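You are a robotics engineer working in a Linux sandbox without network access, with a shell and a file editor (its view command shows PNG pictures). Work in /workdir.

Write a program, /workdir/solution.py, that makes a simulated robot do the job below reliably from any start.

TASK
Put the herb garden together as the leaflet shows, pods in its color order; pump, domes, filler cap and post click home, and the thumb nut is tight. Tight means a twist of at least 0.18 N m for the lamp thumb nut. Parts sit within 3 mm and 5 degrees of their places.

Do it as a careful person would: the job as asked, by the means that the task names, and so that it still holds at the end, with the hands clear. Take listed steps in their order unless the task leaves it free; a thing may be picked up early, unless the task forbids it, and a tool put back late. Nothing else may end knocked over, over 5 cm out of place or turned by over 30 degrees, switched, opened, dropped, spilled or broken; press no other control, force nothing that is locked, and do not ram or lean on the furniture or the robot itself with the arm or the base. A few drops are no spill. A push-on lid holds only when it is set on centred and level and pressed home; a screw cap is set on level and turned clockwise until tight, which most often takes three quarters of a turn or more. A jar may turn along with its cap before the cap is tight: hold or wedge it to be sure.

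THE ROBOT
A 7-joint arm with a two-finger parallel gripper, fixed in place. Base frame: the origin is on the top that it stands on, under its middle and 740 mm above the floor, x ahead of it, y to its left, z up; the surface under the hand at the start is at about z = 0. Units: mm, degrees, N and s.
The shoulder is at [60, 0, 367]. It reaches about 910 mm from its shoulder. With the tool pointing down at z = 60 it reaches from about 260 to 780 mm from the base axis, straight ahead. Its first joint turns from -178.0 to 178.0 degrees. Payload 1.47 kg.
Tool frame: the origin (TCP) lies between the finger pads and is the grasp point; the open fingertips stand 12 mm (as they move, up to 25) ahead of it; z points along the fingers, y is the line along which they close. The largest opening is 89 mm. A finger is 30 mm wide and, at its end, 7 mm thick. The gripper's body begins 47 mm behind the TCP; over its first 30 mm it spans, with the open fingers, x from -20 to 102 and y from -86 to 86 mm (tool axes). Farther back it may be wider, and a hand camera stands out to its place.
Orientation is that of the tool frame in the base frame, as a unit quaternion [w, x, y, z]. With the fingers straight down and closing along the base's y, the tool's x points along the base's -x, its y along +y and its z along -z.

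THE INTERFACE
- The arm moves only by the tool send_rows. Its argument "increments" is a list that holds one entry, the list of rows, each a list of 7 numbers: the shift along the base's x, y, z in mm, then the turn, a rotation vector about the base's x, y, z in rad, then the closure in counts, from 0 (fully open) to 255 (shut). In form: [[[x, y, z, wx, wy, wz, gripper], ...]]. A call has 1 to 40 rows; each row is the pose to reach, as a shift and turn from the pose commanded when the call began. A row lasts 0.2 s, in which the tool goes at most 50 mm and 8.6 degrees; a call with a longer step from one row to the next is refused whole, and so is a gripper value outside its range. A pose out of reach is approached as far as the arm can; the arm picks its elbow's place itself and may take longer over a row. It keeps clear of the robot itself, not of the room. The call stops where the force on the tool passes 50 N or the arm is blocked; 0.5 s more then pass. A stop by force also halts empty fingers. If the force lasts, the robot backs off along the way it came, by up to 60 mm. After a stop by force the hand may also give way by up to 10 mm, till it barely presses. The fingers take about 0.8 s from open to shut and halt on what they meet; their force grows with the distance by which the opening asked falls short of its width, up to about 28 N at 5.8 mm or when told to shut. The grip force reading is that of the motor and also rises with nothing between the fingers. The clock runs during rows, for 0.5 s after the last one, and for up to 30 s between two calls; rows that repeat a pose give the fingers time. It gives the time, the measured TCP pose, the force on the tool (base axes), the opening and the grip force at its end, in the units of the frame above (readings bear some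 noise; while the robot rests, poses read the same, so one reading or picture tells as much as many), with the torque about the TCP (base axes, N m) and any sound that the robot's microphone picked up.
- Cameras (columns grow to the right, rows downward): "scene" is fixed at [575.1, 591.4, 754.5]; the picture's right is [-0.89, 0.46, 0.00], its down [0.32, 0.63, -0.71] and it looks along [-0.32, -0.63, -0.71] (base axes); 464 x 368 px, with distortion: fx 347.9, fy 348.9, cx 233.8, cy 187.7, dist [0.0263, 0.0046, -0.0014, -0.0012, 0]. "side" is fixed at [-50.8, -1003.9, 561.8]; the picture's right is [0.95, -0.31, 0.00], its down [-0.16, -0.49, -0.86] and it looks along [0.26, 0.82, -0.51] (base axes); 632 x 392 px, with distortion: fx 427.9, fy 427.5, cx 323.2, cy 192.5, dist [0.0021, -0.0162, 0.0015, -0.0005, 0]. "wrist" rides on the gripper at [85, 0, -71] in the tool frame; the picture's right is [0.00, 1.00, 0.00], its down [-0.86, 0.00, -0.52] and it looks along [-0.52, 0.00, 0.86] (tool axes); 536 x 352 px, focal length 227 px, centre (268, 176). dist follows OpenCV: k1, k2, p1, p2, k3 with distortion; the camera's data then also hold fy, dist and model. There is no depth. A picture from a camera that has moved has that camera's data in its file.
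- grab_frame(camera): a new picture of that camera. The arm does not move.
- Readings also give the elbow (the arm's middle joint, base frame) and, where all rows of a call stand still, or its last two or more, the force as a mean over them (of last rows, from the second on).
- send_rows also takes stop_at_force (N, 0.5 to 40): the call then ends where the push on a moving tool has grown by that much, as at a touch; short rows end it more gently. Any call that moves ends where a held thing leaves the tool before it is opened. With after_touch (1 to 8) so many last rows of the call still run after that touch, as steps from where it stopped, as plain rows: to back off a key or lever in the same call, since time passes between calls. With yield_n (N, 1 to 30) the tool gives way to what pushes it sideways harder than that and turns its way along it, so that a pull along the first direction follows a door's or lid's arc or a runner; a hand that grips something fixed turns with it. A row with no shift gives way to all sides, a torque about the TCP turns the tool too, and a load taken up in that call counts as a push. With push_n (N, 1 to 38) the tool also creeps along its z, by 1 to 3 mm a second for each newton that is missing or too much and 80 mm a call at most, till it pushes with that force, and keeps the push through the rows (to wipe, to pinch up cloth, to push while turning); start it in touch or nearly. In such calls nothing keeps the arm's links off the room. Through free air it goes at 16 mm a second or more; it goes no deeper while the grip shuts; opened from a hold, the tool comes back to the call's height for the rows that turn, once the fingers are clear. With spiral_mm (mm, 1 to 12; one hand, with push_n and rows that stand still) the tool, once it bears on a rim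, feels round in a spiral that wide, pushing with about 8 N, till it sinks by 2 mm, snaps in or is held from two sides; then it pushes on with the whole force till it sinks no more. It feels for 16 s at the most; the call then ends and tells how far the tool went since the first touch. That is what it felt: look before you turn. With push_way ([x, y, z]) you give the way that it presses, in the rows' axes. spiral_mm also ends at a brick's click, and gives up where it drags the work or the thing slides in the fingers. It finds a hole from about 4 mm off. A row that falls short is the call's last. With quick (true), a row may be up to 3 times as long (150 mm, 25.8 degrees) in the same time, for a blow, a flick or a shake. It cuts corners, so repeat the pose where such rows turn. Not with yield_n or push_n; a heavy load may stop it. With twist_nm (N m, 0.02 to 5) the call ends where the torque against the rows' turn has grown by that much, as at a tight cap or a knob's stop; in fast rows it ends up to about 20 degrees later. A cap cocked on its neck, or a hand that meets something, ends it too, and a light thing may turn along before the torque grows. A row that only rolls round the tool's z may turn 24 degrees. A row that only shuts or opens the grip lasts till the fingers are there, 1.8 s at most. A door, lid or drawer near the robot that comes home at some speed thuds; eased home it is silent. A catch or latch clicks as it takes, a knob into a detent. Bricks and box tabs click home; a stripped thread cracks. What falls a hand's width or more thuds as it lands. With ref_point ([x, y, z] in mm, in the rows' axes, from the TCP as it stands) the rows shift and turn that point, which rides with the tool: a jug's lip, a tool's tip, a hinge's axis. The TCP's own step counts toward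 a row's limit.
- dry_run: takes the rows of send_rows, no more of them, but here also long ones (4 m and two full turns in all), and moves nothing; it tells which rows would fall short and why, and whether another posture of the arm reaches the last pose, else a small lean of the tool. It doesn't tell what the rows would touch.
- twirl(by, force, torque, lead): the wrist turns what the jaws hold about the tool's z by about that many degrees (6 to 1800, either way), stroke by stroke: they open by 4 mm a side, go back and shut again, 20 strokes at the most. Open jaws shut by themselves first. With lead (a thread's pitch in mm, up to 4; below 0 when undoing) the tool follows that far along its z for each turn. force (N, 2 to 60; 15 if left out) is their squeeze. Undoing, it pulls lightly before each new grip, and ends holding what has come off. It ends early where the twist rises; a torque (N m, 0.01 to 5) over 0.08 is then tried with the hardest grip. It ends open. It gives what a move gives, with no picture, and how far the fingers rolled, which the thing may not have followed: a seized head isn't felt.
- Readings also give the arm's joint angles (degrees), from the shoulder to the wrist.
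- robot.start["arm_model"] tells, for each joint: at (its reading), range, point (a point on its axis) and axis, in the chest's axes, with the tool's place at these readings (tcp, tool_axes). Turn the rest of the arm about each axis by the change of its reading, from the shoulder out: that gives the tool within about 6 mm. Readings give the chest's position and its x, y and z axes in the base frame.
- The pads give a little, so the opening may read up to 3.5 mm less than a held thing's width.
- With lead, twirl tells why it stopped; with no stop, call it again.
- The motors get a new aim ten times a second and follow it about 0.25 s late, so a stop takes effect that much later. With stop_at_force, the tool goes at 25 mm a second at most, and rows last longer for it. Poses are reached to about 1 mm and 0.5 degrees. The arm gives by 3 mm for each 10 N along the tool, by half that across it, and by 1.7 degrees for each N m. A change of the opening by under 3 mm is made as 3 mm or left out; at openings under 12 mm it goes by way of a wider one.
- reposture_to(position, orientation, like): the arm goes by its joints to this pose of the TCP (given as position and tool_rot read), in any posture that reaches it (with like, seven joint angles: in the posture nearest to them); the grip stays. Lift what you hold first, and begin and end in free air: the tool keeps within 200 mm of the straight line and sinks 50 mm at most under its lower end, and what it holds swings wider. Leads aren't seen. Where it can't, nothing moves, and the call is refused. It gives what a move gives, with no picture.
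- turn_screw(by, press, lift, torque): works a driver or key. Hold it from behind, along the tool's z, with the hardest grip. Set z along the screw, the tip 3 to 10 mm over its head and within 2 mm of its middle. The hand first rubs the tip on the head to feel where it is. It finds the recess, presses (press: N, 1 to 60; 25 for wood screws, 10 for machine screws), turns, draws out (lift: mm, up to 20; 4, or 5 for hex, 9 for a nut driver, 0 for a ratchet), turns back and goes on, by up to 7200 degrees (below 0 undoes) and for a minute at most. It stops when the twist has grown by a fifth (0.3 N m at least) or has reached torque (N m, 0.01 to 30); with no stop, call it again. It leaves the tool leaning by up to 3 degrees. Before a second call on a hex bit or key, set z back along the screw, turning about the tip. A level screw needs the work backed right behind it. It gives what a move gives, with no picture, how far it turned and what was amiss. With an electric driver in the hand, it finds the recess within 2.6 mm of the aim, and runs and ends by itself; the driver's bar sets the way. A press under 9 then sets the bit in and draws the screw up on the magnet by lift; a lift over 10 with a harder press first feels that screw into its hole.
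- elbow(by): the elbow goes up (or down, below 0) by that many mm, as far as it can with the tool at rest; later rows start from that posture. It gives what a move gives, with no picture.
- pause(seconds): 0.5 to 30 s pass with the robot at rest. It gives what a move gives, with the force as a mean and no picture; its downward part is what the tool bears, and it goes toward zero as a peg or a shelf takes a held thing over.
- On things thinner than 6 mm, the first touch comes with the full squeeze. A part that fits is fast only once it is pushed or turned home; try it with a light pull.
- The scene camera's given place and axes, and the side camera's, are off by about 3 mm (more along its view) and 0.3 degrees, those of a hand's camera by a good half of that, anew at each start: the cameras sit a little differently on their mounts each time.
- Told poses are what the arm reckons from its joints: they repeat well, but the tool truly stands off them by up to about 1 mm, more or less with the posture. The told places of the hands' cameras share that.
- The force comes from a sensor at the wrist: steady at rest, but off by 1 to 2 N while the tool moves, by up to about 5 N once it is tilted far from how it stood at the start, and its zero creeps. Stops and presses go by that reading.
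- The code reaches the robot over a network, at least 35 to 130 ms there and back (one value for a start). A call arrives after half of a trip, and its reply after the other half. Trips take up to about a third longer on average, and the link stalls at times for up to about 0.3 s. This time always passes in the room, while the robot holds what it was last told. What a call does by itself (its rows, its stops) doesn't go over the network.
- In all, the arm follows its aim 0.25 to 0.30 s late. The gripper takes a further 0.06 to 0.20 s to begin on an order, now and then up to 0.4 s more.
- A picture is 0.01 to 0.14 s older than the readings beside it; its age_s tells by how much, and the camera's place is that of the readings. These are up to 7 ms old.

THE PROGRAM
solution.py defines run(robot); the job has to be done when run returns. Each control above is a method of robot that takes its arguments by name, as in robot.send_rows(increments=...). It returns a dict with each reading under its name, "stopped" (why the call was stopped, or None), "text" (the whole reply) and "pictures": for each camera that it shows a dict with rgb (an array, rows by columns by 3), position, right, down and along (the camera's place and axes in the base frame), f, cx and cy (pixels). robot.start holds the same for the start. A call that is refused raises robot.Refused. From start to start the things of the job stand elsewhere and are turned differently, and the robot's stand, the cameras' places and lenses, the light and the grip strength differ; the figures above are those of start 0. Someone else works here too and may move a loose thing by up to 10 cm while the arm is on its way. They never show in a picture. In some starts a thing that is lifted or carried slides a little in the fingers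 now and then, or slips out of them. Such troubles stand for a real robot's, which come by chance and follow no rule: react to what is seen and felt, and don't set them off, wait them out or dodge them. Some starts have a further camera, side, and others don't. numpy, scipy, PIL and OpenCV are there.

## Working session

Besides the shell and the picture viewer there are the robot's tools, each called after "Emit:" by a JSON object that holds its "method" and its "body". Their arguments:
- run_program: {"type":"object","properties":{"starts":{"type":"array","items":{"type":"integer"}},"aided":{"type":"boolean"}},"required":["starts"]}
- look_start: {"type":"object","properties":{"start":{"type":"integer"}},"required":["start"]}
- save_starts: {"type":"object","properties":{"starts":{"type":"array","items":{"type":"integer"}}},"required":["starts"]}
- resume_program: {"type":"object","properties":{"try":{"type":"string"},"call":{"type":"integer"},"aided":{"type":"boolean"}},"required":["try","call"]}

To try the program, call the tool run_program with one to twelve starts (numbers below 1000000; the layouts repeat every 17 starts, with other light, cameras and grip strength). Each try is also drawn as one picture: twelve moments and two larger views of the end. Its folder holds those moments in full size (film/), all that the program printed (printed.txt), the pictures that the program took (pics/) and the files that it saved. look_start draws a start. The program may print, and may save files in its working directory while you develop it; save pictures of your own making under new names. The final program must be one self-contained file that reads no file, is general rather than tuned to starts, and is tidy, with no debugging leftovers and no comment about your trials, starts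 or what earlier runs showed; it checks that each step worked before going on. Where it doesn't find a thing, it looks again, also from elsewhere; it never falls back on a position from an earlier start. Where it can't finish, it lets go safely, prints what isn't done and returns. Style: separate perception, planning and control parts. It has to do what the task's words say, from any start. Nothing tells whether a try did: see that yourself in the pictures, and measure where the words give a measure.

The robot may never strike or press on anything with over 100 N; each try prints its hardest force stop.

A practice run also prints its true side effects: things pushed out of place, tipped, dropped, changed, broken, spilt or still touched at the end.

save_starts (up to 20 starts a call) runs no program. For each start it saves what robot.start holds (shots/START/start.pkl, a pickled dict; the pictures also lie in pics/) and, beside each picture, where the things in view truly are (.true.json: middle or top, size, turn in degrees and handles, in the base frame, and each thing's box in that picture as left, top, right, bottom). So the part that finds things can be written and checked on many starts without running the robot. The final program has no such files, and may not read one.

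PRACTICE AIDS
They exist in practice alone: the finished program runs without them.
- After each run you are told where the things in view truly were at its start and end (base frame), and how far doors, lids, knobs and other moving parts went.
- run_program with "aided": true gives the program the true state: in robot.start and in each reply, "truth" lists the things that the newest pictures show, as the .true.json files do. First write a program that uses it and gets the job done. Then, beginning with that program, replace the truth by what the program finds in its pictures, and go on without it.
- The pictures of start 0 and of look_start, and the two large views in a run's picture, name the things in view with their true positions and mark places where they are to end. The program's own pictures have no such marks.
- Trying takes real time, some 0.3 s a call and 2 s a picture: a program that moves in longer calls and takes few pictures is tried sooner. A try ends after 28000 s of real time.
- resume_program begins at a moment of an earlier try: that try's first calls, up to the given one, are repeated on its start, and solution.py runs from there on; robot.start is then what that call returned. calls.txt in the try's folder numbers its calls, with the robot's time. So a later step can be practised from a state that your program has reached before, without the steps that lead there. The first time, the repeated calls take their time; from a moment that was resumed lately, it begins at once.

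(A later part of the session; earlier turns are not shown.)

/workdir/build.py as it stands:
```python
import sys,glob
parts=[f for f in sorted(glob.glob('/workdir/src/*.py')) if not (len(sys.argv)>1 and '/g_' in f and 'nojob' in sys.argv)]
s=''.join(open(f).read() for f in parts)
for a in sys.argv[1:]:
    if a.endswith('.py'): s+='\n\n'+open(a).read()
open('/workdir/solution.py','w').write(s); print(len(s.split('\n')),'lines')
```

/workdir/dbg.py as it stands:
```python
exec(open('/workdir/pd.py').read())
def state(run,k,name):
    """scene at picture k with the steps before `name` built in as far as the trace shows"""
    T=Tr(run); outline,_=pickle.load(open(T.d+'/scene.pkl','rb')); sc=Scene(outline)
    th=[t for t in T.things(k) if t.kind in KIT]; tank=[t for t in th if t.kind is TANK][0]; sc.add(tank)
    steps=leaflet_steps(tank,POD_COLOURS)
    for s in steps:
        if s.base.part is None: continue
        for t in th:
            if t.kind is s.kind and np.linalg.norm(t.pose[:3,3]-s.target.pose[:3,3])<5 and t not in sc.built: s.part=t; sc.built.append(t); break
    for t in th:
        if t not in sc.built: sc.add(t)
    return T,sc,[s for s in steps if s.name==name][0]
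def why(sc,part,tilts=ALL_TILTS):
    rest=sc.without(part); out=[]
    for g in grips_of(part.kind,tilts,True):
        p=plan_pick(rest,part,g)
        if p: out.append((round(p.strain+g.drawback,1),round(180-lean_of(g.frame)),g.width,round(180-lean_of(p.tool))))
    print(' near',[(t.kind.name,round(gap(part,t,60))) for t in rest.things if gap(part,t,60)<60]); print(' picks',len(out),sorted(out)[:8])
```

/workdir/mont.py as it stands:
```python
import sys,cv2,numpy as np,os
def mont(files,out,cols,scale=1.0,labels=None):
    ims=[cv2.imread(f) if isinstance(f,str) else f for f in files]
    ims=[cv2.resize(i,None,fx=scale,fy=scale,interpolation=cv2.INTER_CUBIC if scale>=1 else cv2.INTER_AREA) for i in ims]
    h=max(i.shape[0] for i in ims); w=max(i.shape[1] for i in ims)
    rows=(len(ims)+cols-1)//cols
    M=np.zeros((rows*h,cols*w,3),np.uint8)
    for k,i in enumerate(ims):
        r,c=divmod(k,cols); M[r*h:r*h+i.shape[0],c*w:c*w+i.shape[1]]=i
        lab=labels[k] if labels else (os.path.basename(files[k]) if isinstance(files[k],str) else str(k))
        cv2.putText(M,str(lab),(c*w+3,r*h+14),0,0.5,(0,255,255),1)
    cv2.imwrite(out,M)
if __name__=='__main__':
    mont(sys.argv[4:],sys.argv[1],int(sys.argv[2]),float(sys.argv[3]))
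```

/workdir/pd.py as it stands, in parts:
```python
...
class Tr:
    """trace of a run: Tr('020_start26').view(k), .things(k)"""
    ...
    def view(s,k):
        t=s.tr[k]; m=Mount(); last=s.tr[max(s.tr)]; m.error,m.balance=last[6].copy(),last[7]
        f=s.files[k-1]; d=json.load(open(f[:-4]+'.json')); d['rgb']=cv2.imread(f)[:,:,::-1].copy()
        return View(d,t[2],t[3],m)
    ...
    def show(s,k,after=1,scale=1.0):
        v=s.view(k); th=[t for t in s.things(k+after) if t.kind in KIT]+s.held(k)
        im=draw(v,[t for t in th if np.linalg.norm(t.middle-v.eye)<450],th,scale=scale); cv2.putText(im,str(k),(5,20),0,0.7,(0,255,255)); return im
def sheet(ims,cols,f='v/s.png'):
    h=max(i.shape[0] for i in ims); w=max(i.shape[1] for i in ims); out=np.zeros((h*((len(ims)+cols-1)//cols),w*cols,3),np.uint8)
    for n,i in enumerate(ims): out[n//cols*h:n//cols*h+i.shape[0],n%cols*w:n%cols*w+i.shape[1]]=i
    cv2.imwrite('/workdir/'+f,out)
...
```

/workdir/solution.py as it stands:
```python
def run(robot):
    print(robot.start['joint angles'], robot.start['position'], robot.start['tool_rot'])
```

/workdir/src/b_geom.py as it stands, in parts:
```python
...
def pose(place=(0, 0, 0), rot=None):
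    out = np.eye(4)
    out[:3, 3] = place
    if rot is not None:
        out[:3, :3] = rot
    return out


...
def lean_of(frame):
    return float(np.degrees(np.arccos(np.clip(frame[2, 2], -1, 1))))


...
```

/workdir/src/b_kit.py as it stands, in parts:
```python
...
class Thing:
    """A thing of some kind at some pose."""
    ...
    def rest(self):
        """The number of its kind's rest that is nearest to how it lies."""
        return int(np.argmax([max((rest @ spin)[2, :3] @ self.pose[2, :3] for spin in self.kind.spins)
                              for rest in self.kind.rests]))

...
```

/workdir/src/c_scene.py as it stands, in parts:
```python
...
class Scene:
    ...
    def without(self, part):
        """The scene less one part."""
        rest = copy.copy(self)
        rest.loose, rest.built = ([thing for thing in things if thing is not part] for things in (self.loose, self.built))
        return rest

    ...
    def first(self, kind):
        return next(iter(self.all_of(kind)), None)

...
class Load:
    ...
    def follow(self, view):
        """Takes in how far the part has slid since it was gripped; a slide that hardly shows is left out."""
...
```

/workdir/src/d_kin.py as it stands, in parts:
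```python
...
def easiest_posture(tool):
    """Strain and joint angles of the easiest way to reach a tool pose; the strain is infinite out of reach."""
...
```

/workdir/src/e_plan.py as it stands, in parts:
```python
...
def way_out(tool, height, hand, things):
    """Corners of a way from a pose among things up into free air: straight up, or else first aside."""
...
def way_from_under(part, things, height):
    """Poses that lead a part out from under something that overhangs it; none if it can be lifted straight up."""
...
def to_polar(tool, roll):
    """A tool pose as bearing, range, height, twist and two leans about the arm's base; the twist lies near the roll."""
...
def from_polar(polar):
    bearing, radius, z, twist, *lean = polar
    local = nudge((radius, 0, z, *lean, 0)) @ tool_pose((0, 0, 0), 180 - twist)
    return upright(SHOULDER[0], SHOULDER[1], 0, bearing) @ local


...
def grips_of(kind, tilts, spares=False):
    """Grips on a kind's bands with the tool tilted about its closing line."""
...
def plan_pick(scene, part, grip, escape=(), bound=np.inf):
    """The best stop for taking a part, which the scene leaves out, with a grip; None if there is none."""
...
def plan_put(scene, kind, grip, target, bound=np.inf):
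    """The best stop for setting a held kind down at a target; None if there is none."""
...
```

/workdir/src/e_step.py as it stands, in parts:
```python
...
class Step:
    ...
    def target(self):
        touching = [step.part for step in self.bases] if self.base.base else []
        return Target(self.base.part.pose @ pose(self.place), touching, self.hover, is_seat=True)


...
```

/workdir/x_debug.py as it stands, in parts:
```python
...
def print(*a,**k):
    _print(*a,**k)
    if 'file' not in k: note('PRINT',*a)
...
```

View /workdir/v/s.png

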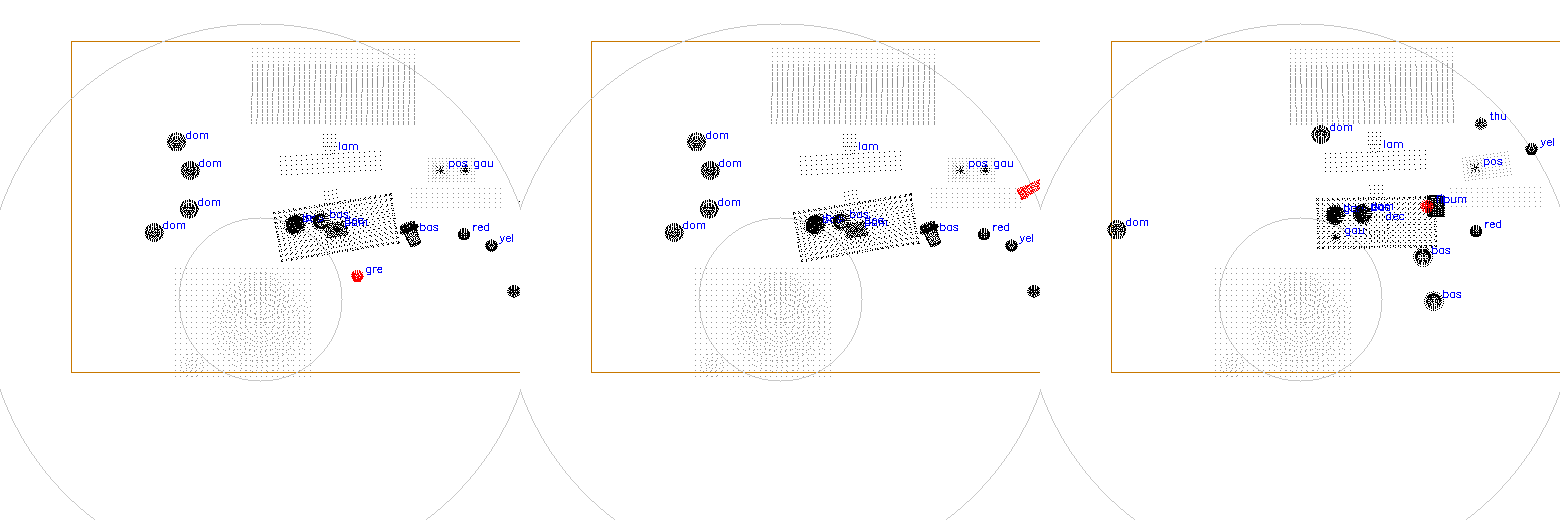

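```bash
cd /workdir; J=/tmp/bash_jobs.1000/b6080f7931cb; cat $J/stdout $J/stderr; ls $J; ps aux | grep t54 | head -3
```

```text
030_start46 green pod 0
None 348.0923526287079
 near [('table', 0), ('tank', 53), ('deck', 59)]
 picks 113 [(np.float64(0.3), 12, 30, 12), (np.float64(0.5), 0, 30, 0), (np.float64(0.5), 12, 30, 12), (np.float64(0.5), 12, 30, 12), (np.float64(0.5), 12, 30, 12), (np.float64(0.5), 22, 30, 22), (np.float64(0.6), 12, 30, 12), (np.float64(0.6), 12, 30, 12)]
030_start46 purple pod 0
4.450192566989199 2.526251792907715
 near [('table', 0), ('rack', -3)]
 picks 24 [(np.float64(0.3), 76, 27, 9), (np.float64(0.3), 76, 27, 9), (np.float64(0.6), 76, 27, 9), (np.float64(0.6), 76, 27, 9), (np.float64(0.6), 76, 27, 9), (np.float64(0.9), 76, 27, 9), (np.float64(0.9), 76, 27, 9), (np.float64(1.3), 56, 27, 29)]
030_start49 filler cap 0
None 208.92610001564026
 near [('pump', -3), ('tank', 8), ('deck', 0)]
 picks 0 []
pid
rc
stderr
stdout
waiter
agent     9253  0.0  0.0   4320  2648 ?        S    23:27   0:00 grep t54
```

```bash
cd /workdir && cat > t54.py <<'E'
exec(open('/workdir/dbg.py').read())
T,sc,step=state('030_start46',49,'green pod')
p=Thing(step.kind,step.target.pose); print(p.middle,[(t.kind.name,t.middle,round(lean_of(t.pose)),round(gap(p,t,90))) for t in sc.things if gap(p,t,90)<90])
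sheet([T.show(48,1,1.3),T.show(47,2,1.3)],2)
E
timeout 100 python3 t54.py; sed -n '/plan basket 1/,/RESULT basket 2/p' runs/030_start46/log.txt | grep -vE "garden pic|feel True|swing off" | cut -c2-6,12-135 | head -50
```

```text
[250.59 -87.76  86.  ] [('table', array([  0.,   0., -50.]), 0, 54), ('basket', array([255.95, -96.87, 118.97]), 170, -3), ('tank', array([ 261.33, -195.35,   43.65]), 0, 26), ('pump', array([ 240.58, -198.6 ,   31.  ]), 0, 73), ('deck', array([ 246.05, -198.27,   97.  ]), 0, -3), ('basket', array([250.59, -87.76,  79.  ]), 0, -3), ('basket', array([ 262.19, -159.29,   79.  ]), 0, 34)]
 198  plan basket 1 ('1.1 tilt 12 at', [86.0, -502.0], '', 'lean 0')
 204    sight pic 26 basket m0.79 s0.72 n137 d [ 0.1 -0. ] 0.0
 212  PRINT basket 1: the jaws shut to 0 mm instead of 40 mm
 216   look_for basket [  85.8 -502.    28.5]
 223     cand pic 28 basket m0.95 s0.81 [ 153. -450.   28.] lean 0 True
 223     cand pic 28 basket m0.87 s0.36 [ 158. -447.   29.] lean 180 False
 223     cand pic 28 basket m0.75 s0.17 [ 165. -442.   21.] lean 75 False
 223   looked; lack []
 223  plan basket 1 ('1.1 tilt 12 at', [153.0, -450.0], '', 'lean 0')
 230    sight pic 29 basket m0.80 s0.71 n132 d [ 0.2 -0.2] 0.0
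 238    grasp z71.8 F[1. 0. 0.] w39.7 
 243     reply thud None w 51.7 
 243  FAULT basket [ 209. -396.  211.] u0.2
 244  PRINT basket 1: the part has left the fingers
 244   look_for basket [ 206.6 -393.2  168.1]
 249      truth pic 31 grow basket [230.0, -394.0, 20.0] tilt 79 yaw -42.0
 255      truth pic 32 grow basket [230.0, -394.0, 20.0] tilt 79 yaw -42.0
 255     cand pic 32 basket m0.72 s0.13 [ 262. -176.  113.] lean 75 False
 255     cand pic 32 basket m0.62 s0.12 [ 236. -382.   21.] lean 75 False
 255     cand pic 32 basket m0.55 s0.12 [ 240. -382.   28.] lean 0 False
 257      truth pic 33 grow basket [230.0, -394.0, 20.0] tilt 79 yaw -42.0
 262      truth pic 34 grow basket [230.0, -394.0, 20.0] tilt 79 yaw -42.0
 262     cand pic 34 basket m0.64 s0.49 [ 229. -394.   21.] lean 76 True
 262     cand pic 34 basket m0.79 s0.13 [ 444. -631.   21.] lean 75 False
 262     cand pic 34 basket m0.65 s0.17 [ 460. -620.   21.] lean 76 False
 262   looked; lack []
 262  plan basket 1 ('1.1 tilt 12 at', [171.0, -507.0], '', 'lean 0')
 269      truth pic 35 grow basket [230.0, -394.0, 20.0] tilt 79 yaw -42.0
 269    sight pic 35 basket m0.76 s0.75 n137 d [-0.   0.3] 0.0
 278    grasp z72.1 F[ 1. -0.  0.] w39.9 
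 278      truth pic 36 grow basket [230.0, -394.0, 20.0] tilt 79 yaw -42.0
 284      truth pic 37 grow basket [230.0, -394.0, 20.0] tilt 79 yaw -42.0
 284    slide [-0.2  0.3  0.4] [-0.   0.1 -0. ] s0.57 n95
 300    feel False off [-0.3 -0.4  3. ] z122.2 F[ 1. -0.  0.] w39.9 : the force on the
 303      truth pic 38 grow basket [230.0, -394.0, 20.0] tilt 79 yaw -42.0
 303    sight pic 38 basket m-0.30 s0.62 n97 d [ 0.4 -0.3] 0.0
 303  RESULT basket 1 True 104
 303  plan basket 2 ('0.8 tilt 12 at', [540.0, -540.0], '', 'lean 0')
 308      truth pic 39 grow basket [230.0, -394.0, 20.0] tilt 79 yaw -42.0
 308    sight pic 39 basket m0.82 s0.67 n137 d [0.3 0.2] 0.0
 316    grasp z72.7 F[ 0. -1.  0.] w39.9 
 316      truth pic 40 grow basket [230.0, -394.0, 20.0] tilt 79 yaw -42.0
 326     reply thud None w 52.1 
 326  FAULT basket [ 366. -271.  214.] u0.7
 327  PRINT basket 2: the part has left the fingers
 327   look_for basket [ 365.2 -270.2  169.1]
 332      truth pic 41 grow basket [358.0, -239.0, 20.0] tilt 79 yaw 162.0
 332      truth pic 41 grow basket [230.0, -394.0, 20.0] tilt 79 yaw -42.0
 338      truth pic 42 grow basket [358.0, -239.0, 20.0] tilt 79 yaw 162.0
 338      truth pic 42 grow basket [230.0, -394.0, 20.0] tilt 79 yaw -42.0
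```

View /workdir/v/s.png

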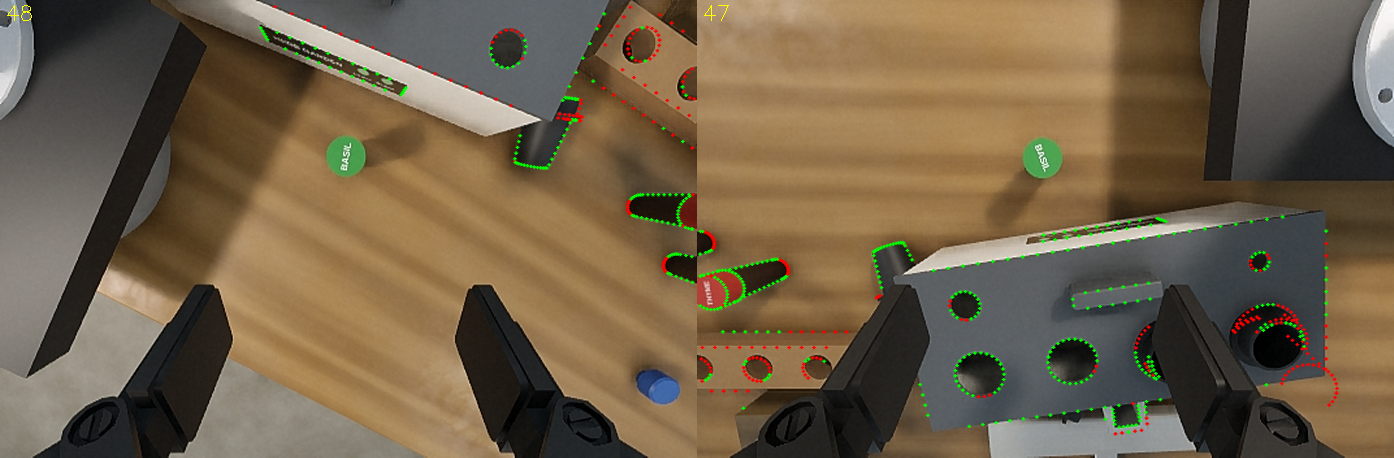

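```bash
cd /workdir && cat > t48.py <<'E'
exec(open('/workdir/dbg.py').read())
T,sc,step=state('030_start48',29,'deck'); part=sc.first(DECK); rest=sc.without(part)
esc=way_from_under(part,rest.things,LIFT+45); print(len(esc),[np.round(e[:3,3]-part.pose[:3,3]).tolist() for e in esc[::3]])
for g in grips_of(DECK,TILTS):
    p=plan_pick(rest,part,g,esc)
    if p:
        q=plan_put(rest,DECK,g,step.target)
        w=[easiest_posture(t) for t in (p.way_in[-1],p.tool,p.way_out[-1])]
        print('%.1f'%g.drawback,round(180-lean_of(g.frame)),'pick %.1f'%p.strain,[round(x[0],1) for x in w],np.round(w[1][1]),'put',q and '%.1f'%q.strain)
E
timeout 300 python3 t48.py | sort -k4 | awk 'NR%3==1' | head -24; cat p1.py
```

```text
0.9 12 pick 0.4 [np.float64(0.1), np.float64(0.1), np.float64(0.0)] [ -5.  13.   1. 162.  -2.  17.   0.] put 0.5
0.5 12 pick 0.5 [np.float64(0.1), np.float64(0.1), np.float64(0.0)] [ -5.  14.   1. 162.  -2.  17.   0.] put 0.4
0.9 22 pick 0.6 [np.float64(0.0), np.float64(0.0), np.float64(0.0)] [ -5.  16.   1. 155.  -2.  31.   0.] put 0.5
0.2 12 pick 0.6 [np.float64(0.2), np.float64(0.1), np.float64(0.1)] [ -5.  13.   0. 163.  -2.  16.   0.] put 0.5
0.7 0 pick 0.6 [np.float64(0.7), np.float64(0.6), np.float64(0.5)] [-49.  16.  25. 165. -79.   7.  57.] put 0.2
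0.5 22 pick 0.7 [np.float64(0.0), np.float64(0.0), np.float64(0.0)] [ -5.  16.   1. 155.  -2.  31.   0.] put 0.5
0.2 0 pick 0.7 [np.float64(0.7), np.float64(0.7), np.float64(0.5)] [-38.  16.  14. 164. -81.   4.  60.] put 0.2
0.5 22 pick 0.8 [np.float64(0.0), np.float64(0.0), np.float64(0.0)] [ -5.  19.   1. 152.  -1.  31.   0.] put 0.7
0.1 0 pick 0.8 [np.float64(0.7), np.float64(0.6), np.float64(0.5)] [-41.  18.  16. 163. -85.   5.  63.] put 0.3
0.1 22 pick 0.9 [np.float64(0.0), np.float64(0.0), np.float64(0.0)] [ -5.  18.   1. 154.  -1.  30.   0.] put 0.7
0.2 12 pick 0.9 [np.float64(0.1), np.float64(0.1), np.float64(0.0)] [ -5.  15.   0. 162.  -2.  15.   0.] put 0.6
0.9 12 pick 0.9 [np.float64(1.2), np.float64(0.7), np.float64(1.3)] [ 55.  19. -47. 161.  45.  24. 147.] put 0.8
0.5 32 pick 1.0 [np.float64(0.0), np.float64(0.0), np.float64(0.0)] [ -5.  23.   1. 145.  -1.  44.   0.] put 0.8
0.4 12 pick 1.0 [np.float64(1.3), np.float64(0.6), np.float64(1.2)] [ 50.  20. -43. 160.  45.  23. 147.] put 1.0
0.2 22 pick 1.1 [np.float64(0.0), np.float64(0.0), np.float64(0.0)] [ -5.  18.   1. 155.  -2.  29.   0.] put 0.9
0.2 12 pick 1.1 [np.float64(1.3), np.float64(0.6), np.float64(1.2)] [ 48.  21. -41. 160.  45.  22. 147.] put 1.2
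0.2 12 pick 1.2 [np.float64(1.3), np.float64(0.6), np.float64(1.2)] [ 52.  21. -43. 161.  49.  23. 144.] put 1.1
0.2 12 pick 1.3 [np.float64(1.3), np.float64(0.6), np.float64(1.2)] [ 50.  21. -41. 161.  49.  22. 144.] put 1.3
0.9 22 pick 1.4 [np.float64(1.2), np.float64(0.9), np.float64(1.4)] [ 47.  27. -43. 150.  35.  38. 153.] put 1.2
0.5 22 pick 1.6 [np.float64(1.2), np.float64(0.8), np.float64(1.4)] [ 46.  27. -42. 150.  35.  37. 153.] put 1.3
0.1 22 pick 1.7 [np.float64(1.3), np.float64(0.8), np.float64(1.4)] [ 47.  27. -43. 152.  35.  37. 153.] put 1.3
0.2 22 pick 1.8 [np.float64(1.3), np.float64(0.8), np.float64(1.3)] [ 47.  26. -43. 153.  35.  36. 153.] put 1.3
0.9 32 pick 1.9 [np.float64(1.3), np.float64(1.0), np.float64(1.7)] [ 44.  32. -43. 143.  30.  50. 156.] put 1.5
0.5 32 pick 2.1 [np.float64(1.2), np.float64(1.0), np.float64(1.7)] [ 44.  32. -42. 144.  30.  50. 156.] put 1.5
exec(open('/workdir/pd.py').read())
for n in map(int,sys.argv[1:]):
    sc=scene_of(n); out=[]; t0=time.time(); J=easiest_posture(tool_pose((400,0,350),90))[1]; LIT=[Thing(TABLE,upright(0,0,66))]
    for step in leaflet_steps(sc.built[0],POD_COLOURS):
        kind=step.kind
        if not sc.all_of(kind):
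            step.part=Thing(kind,step.target.pose); sc.built.append(step.part); out.append(kind.name[:4]+':none'); continue
        for k in range(3):
            t1=time.time(); best=plan_step(sc,step)
            if best is None: out.append(kind.name[:4]+':FAIL'); bp=[p for p in sc.loose if p.kind is kind][0]; break
            bp=best.part; t2=time.time(); put=plan_put(sc.without(bp),kind,best.grip,best.target)
            r1=route(J,best.pick.way_in[-1],Hand(best.grip.wide),sc.things+LIT)
            if not r1: print("NR",J,easiest_posture(best.pick.way_in[-1]),forward(J)[3][:3,3],best.pick.way_in[-1][:3,3],to_polar(forward(J)[3],J[6]),to_polar(best.pick.way_in[-1],easiest_posture(best.pick.way_in[-1])[1][6]),Hand(best.grip.wide).gaps(forward(J)[3],sc.things+LIT,25).min(),Hand(best.grip.wide).gaps(best.pick.way_in[-1],sc.things+LIT,25).min())
            J1=easiest_posture(best.pick.way_out[-1])[1]
            r2=route(J1,put.way_in[-1],Hand(best.grip.width,kind,inverse(best.grip.frame)),[t for t in sc.things if t is not bp]+LIT)
            J=easiest_posture(put.way_out[-1])[1]; st=not best.target.is_seat
            if best.strain>1.5 or st or not r1 or not r2 or time.time()-t1>8:
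              out.append('%s%s:%.1f/%d%s%s'%(kind.name[:4],'(stage)' if st else '',best.strain,round(180-lean_of(best.grip.frame)),'' if r1 else ' NOROUTE1','' if r2 else ' NOROUTE2')+('' if time.time()-t1<8 else '[%d+%ds]'%(t2-t1,time.time()-t2)))
            if not st: break
            bp.pose=best.target.pose
        sc.loose.remove(bp); bp.pose=step.target.pose; sc.built.append(bp); step.part=bp
        if kind in CROWNS:
            pr=plan_touch(sc,step)
            if not pr or pr.strain>1.5 or lean_of(pr.tool)<179: out.append('press-%s:%s'%(kind.name[:4],pr and '%.1f/%d'%(pr.strain,round(180-lean_of(pr.tool)))))
    print(n,round(time.time()-t0),' '.join(out),flush=True)
```

```bash
cd /workdir && cat > x_t.py <<'E'
def run(robot):
    arm=Arm(robot); arm.closure=255.0
    first=to_polar(arm.tool,arm.joints[6]); print(np.round(first),np.round(arm.joints))
    out=np.r_[first[0],470,320,first[3],0,0]; last=np.r_[first[0],470,320,0.3*first[3],0,0]
    for a,b in ((first,out),(out,last)):
        for lo,hi in ((0,.5),(.5,1)):
            ok=arm.follow([from_polar(a+(b-a)*s) for s in np.linspace(lo,hi,10)[1:]]); print(ok,arm.stopped,np.round(arm.joints),np.round(to_polar(arm.tool,arm.joints[6])))
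    print(np.round(easiest_posture(arm.tool)[1]))
E
python3 build.py x_t.py
```

```text
2536 lines
```

Emit:
{"method": "resume_program", "body": {"try": "030_start48", "call": 142}}

```text
start 48: the program ran to its end; ended at 280 s after 4 calls; force stops 0; side effects: hg deck is still touched; picture: runs/033_start48/film.png
truly, at the start (base frame, mm): herb garden tank middle [270.0, -245.0, 44.0], turned -91.0 degrees; planting deck middle [297.0, 16.0, 18.0], turned -3.0 degrees; grow basket middle [-9.0, -439.0, 29.0], turned 30.0 degrees; basil seed pod middle [451.0, -674.0, 32.0], turned 33.0 degrees; grow basket middle [77.0, -673.0, 29.0], turned 58.0 degrees; chive seed pod middle [74.0, -545.0, 32.0], turned -90.0 degrees; grow basket middle [575.0, -603.0, 29.0], turned -24.0 degrees; dill seed pod middle [498.0, -562.0, 32.0], turned -50.0 degrees; grow basket middle [231.0, -727.0, 29.0], turned 40.0 degrees; thyme seed pod middle [394.0, -690.0, 32.0], turned 54.0 degrees; water gauge middle [398.0, -568.0, 57.0], turned -88.0 degrees; grow lamp middle [427.0, -308.0, 12.0], turned -92.0 degrees; water pump middle [124.0, -383.0, 20.0], turned -108.0 degrees; grow dome middle [188.0, 149.0, 19.0], turned -92.0 degrees; grow dome middle [270.0, 187.0, 19.0], turned 9.0 degrees; grow dome middle [366.0, 147.0, 19.0], turned 99.0 degrees
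truly, at the end (base frame, mm): herb garden tank middle [269.0, -245.0, 44.0], turned -91.0 degrees; planting deck middle [499.0, -56.0, 295.0], turned 122.0 degrees; grow basket middle [-9.0, -439.0, 29.0], turned 30.0 degrees; basil seed pod middle [451.0, -674.0, 32.0], turned 33.0 degrees; grow basket middle [77.0, -673.0, 29.0], turned 58.0 degrees; chive seed pod middle [74.0, -545.0, 32.0], turned -90.0 degrees; grow basket middle [575.0, -603.0, 29.0], turned -24.0 degrees; dill seed pod middle [498.0, -562.0, 32.0], turned -50.0 degrees; grow basket middle [231.0, -727.0, 29.0], turned 40.0 degrees; thyme seed pod middle [394.0, -690.0, 32.0], turned 54.0 degrees; water gauge middle [398.0, -568.0, 57.0], turned -88.0 degrees; grow lamp middle [427.0, -308.0, 12.0], turned -92.0 degrees; water pump middle [248.0, -244.0, 31.0], turned 89.0 degrees; grow dome middle [188.0, 149.0, 19.0], turned -92.0 degrees; grow dome middle [270.0, 187.0, 19.0], turned 9.0 degrees; grow dome middle [366.0, 147.0, 19.0], turned 99.0 degrees
[ -5. 250. 320. 178.  -0.   0.] [ 110.   73. -135.  151.   43.   94.  133.]
True None [  94.   59. -118.  134.   49.   86.  136.] [ -4. 360. 320. 179.   0.  -0.]
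True None [  73.   52. -101.  114.   51.   84.  141.] [ -5. 470. 320. 178.   0.  -0.]
True None [ 76.  38. -96. 115.  39.  74.  87.] [ -4. 470. 320. 116.  -0.   0.]
True None [ 80.  22. -93. 117.  24.  66.  35.] [ -5. 470. 320.  53.   1.  -0.]
[-81.   1.  77. 118.  -1.  62.  54.]
```

```bash
cd /workdir && for s in 44 45 46 47 49 51; do echo "== $s"; sed -n "/FAULT post/,/RESULT post/p" runs/030_start$s/log.txt | grep -E "FAULT|RESULT|pic" | awk 'NR<=3 || /RESULT/' | cut -c2-6,12-120; done;  for s in 45 47; do echo "== $s"; sed -n "/FAULT gauge/,/RESULT gauge/p" runs/030_start$s/log.txt | grep -E "FAULT|RESULT|gauge|PRINT" | awk '/truth pic/{k=$7$8$9$10$11; if(k==last) next; last=k} /cand pic/{c++; if(c>1) next} !/cand pic/{c=0} {print}' | head -14 | cut -c2-6,12-120; done
```

```text
== 44
1000  FAULT post [ 355. -406.  328.] u0.2
1007    garden pic 104 True s0.76 n364 tank [-0.3 -1. ] 0.1 base [-0.3 -1. ]
1007    sight pic 104 post m-0.00 s0.14 n98 d [-1.5 -0.9] 0.4
1097  RESULT post True 116
== 45
1306  FAULT post [477.  79. 303.] u0.6
1318    garden pic 169 True s0.56 n510 tank [0.1 0.4] -0.1 base [0.1 0.4]
1318    sight pic 169 post m-0.30 s0.17 n21 d [-0.8 -1.4] 0.3
1913  RESULT post False 629
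== 46
1109  FAULT post [ 398. -416.  306.] u0.2
1121    garden pic 96 True s0.78 n215 tank [ 0.3 -0.1] -0.1 base [ 0.3 -0.1]
1121    sight pic 96 post m-0.00 s0.19 n58 d [-0.5  1.4] -0.4
1242  RESULT post True 152
== 47
1944  FAULT post [ 397. -445.  298.] u0.0
1952    garden pic 252 True s0.57 n27 tank [-1.4  2.1] -1.0 base [-1.4  2.1]
1952     cand pic 252 gauge m0.59 s0.33 [ 551. -395.   10.] lean 85 False
2733  RESULT post False 807
== 49
1569  FAULT post [ 401. -380.  304.] u0.3
1581    garden pic 165 True s0.63 n198 tank [-0.1 -0.3] -0.1 base [-0.1 -0.3]
1581    sight pic 165 post m-0.30 s0.19 n49 d [ 0.3 -1.1] 0.0
2263  RESULT post False 746
== 51
1568  FAULT post [ 358. -141.  294.] u0.6
1579    garden pic 148 True s0.34 n661 tank [ 1.2 -1.6] -0.1 base [ 1.2 -1.6]
1579    sight pic 148 post m-0.30 s0.00 n0 d [0. 0.] 0.0
2223  RESULT post False 680
== 45
1062  FAULT gauge [278. 130. 383.] u0.8
1063  PRINT gauge: the part has left the fingers
1063   look_for gauge [275.7 128.6 334.9]
1074     cand pic 144 gauge m0.72 s0.39 [293. 132. 150.] lean 0 True
1074  plan gauge ('1.1 tilt 22 at', [293.0, 132.0], '', 'lean 0')
1088    sight pic 145 gauge m0.48 s0.31 n104 d [1.  1.2] 0.0
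1088  PRINT gauge: the part is not where it was
1088   look_for gauge [292.9 132.1 149.7]
1099     cand pic 147 gauge m0.75 s0.35 [293. 133. 150.] lean 0 True
1099  plan gauge ('1.1 tilt 22 at', [293.0, 133.0], '', 'lean 0')
1113    sight pic 148 gauge m0.47 s0.30 n104 d [0.8 1. ] 0.0
1113  PRINT gauge: the part is not where it was
1113   look_for gauge [293.  132.8 149.7]
1124     cand pic 150 gauge m0.76 s0.36 [294. 133. 150.] lean 0 True
== 47
 854  FAULT gauge [ 282. -240.  405.] u0.6
 855  PRINT gauge: the part has left the fingers
 855   look_for gauge [ 284.1 -236.4  355.6]
 859      truth pic 105 water gauge [325.0, -329.0, 19.0] tilt 75 yaw 18.0
 865    sight pic 106 gauge m-0.30 s0.00 n0 d [0. 0.] 0.0
 865     cand pic 106 gauge m0.65 s0.40 [ 326. -337.   10.] lean 85 False
 880    sight pic 108 gauge m-0.30 s0.06 n11 d [-2.6 -0.9] 0.0
 880     cand pic 108 gauge m0.60 s0.39 [ 319. -327.   10.] lean 85 False
 906    sight pic 115 gauge m-0.01 s0.12 n182 d [-0.7 -1.9] 0.0
 906     cand pic 115 gauge m0.56 s0.35 [ 319. -327.   10.] lean 85 False
 951    sight pic 120 gauge m-0.00 s0.09 n373 d [-0.7 -0.4] 0.0
 951     cand pic 120 gauge m0.55 s0.34 [ 319. -327.   10.] lean 85 False
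 993    sight pic 127 gauge m-0.00 s0.09 n441 d [-0. -0.] 0.0
 993     cand pic 127 gauge m0.49 s0.28 [ 322. -324.   10.] lean 85 False
```

```bash
cd /workdir && cat > raw.py <<'E'
exec(open('/workdir/pd.py').read())
# raw.py scale cols run:k ...
ims=[]
for a in sys.argv[3:]:
    r,k=a.split(':'); T=Tr(r); im=(T.view(int(k)).rgb[:,:,::-1]*255).astype(np.uint8); im=cv2.resize(im,None,fx=float(sys.argv[1]),fy=float(sys.argv[1]),interpolation=cv2.INTER_CUBIC); cv2.putText(im,a,(5,15),0,0.5,(0,255,255)); ims.append(im)
sheet(ims,int(sys.argv[2]))
E
python3 raw.py 1.0 3 030_start44:103 030_start45:169 030_start46:96 030_start47:251 030_start49:165 030_start51:148 030_start45:145 030_start45:144 030_start47:106
```

```text
(no output)
```

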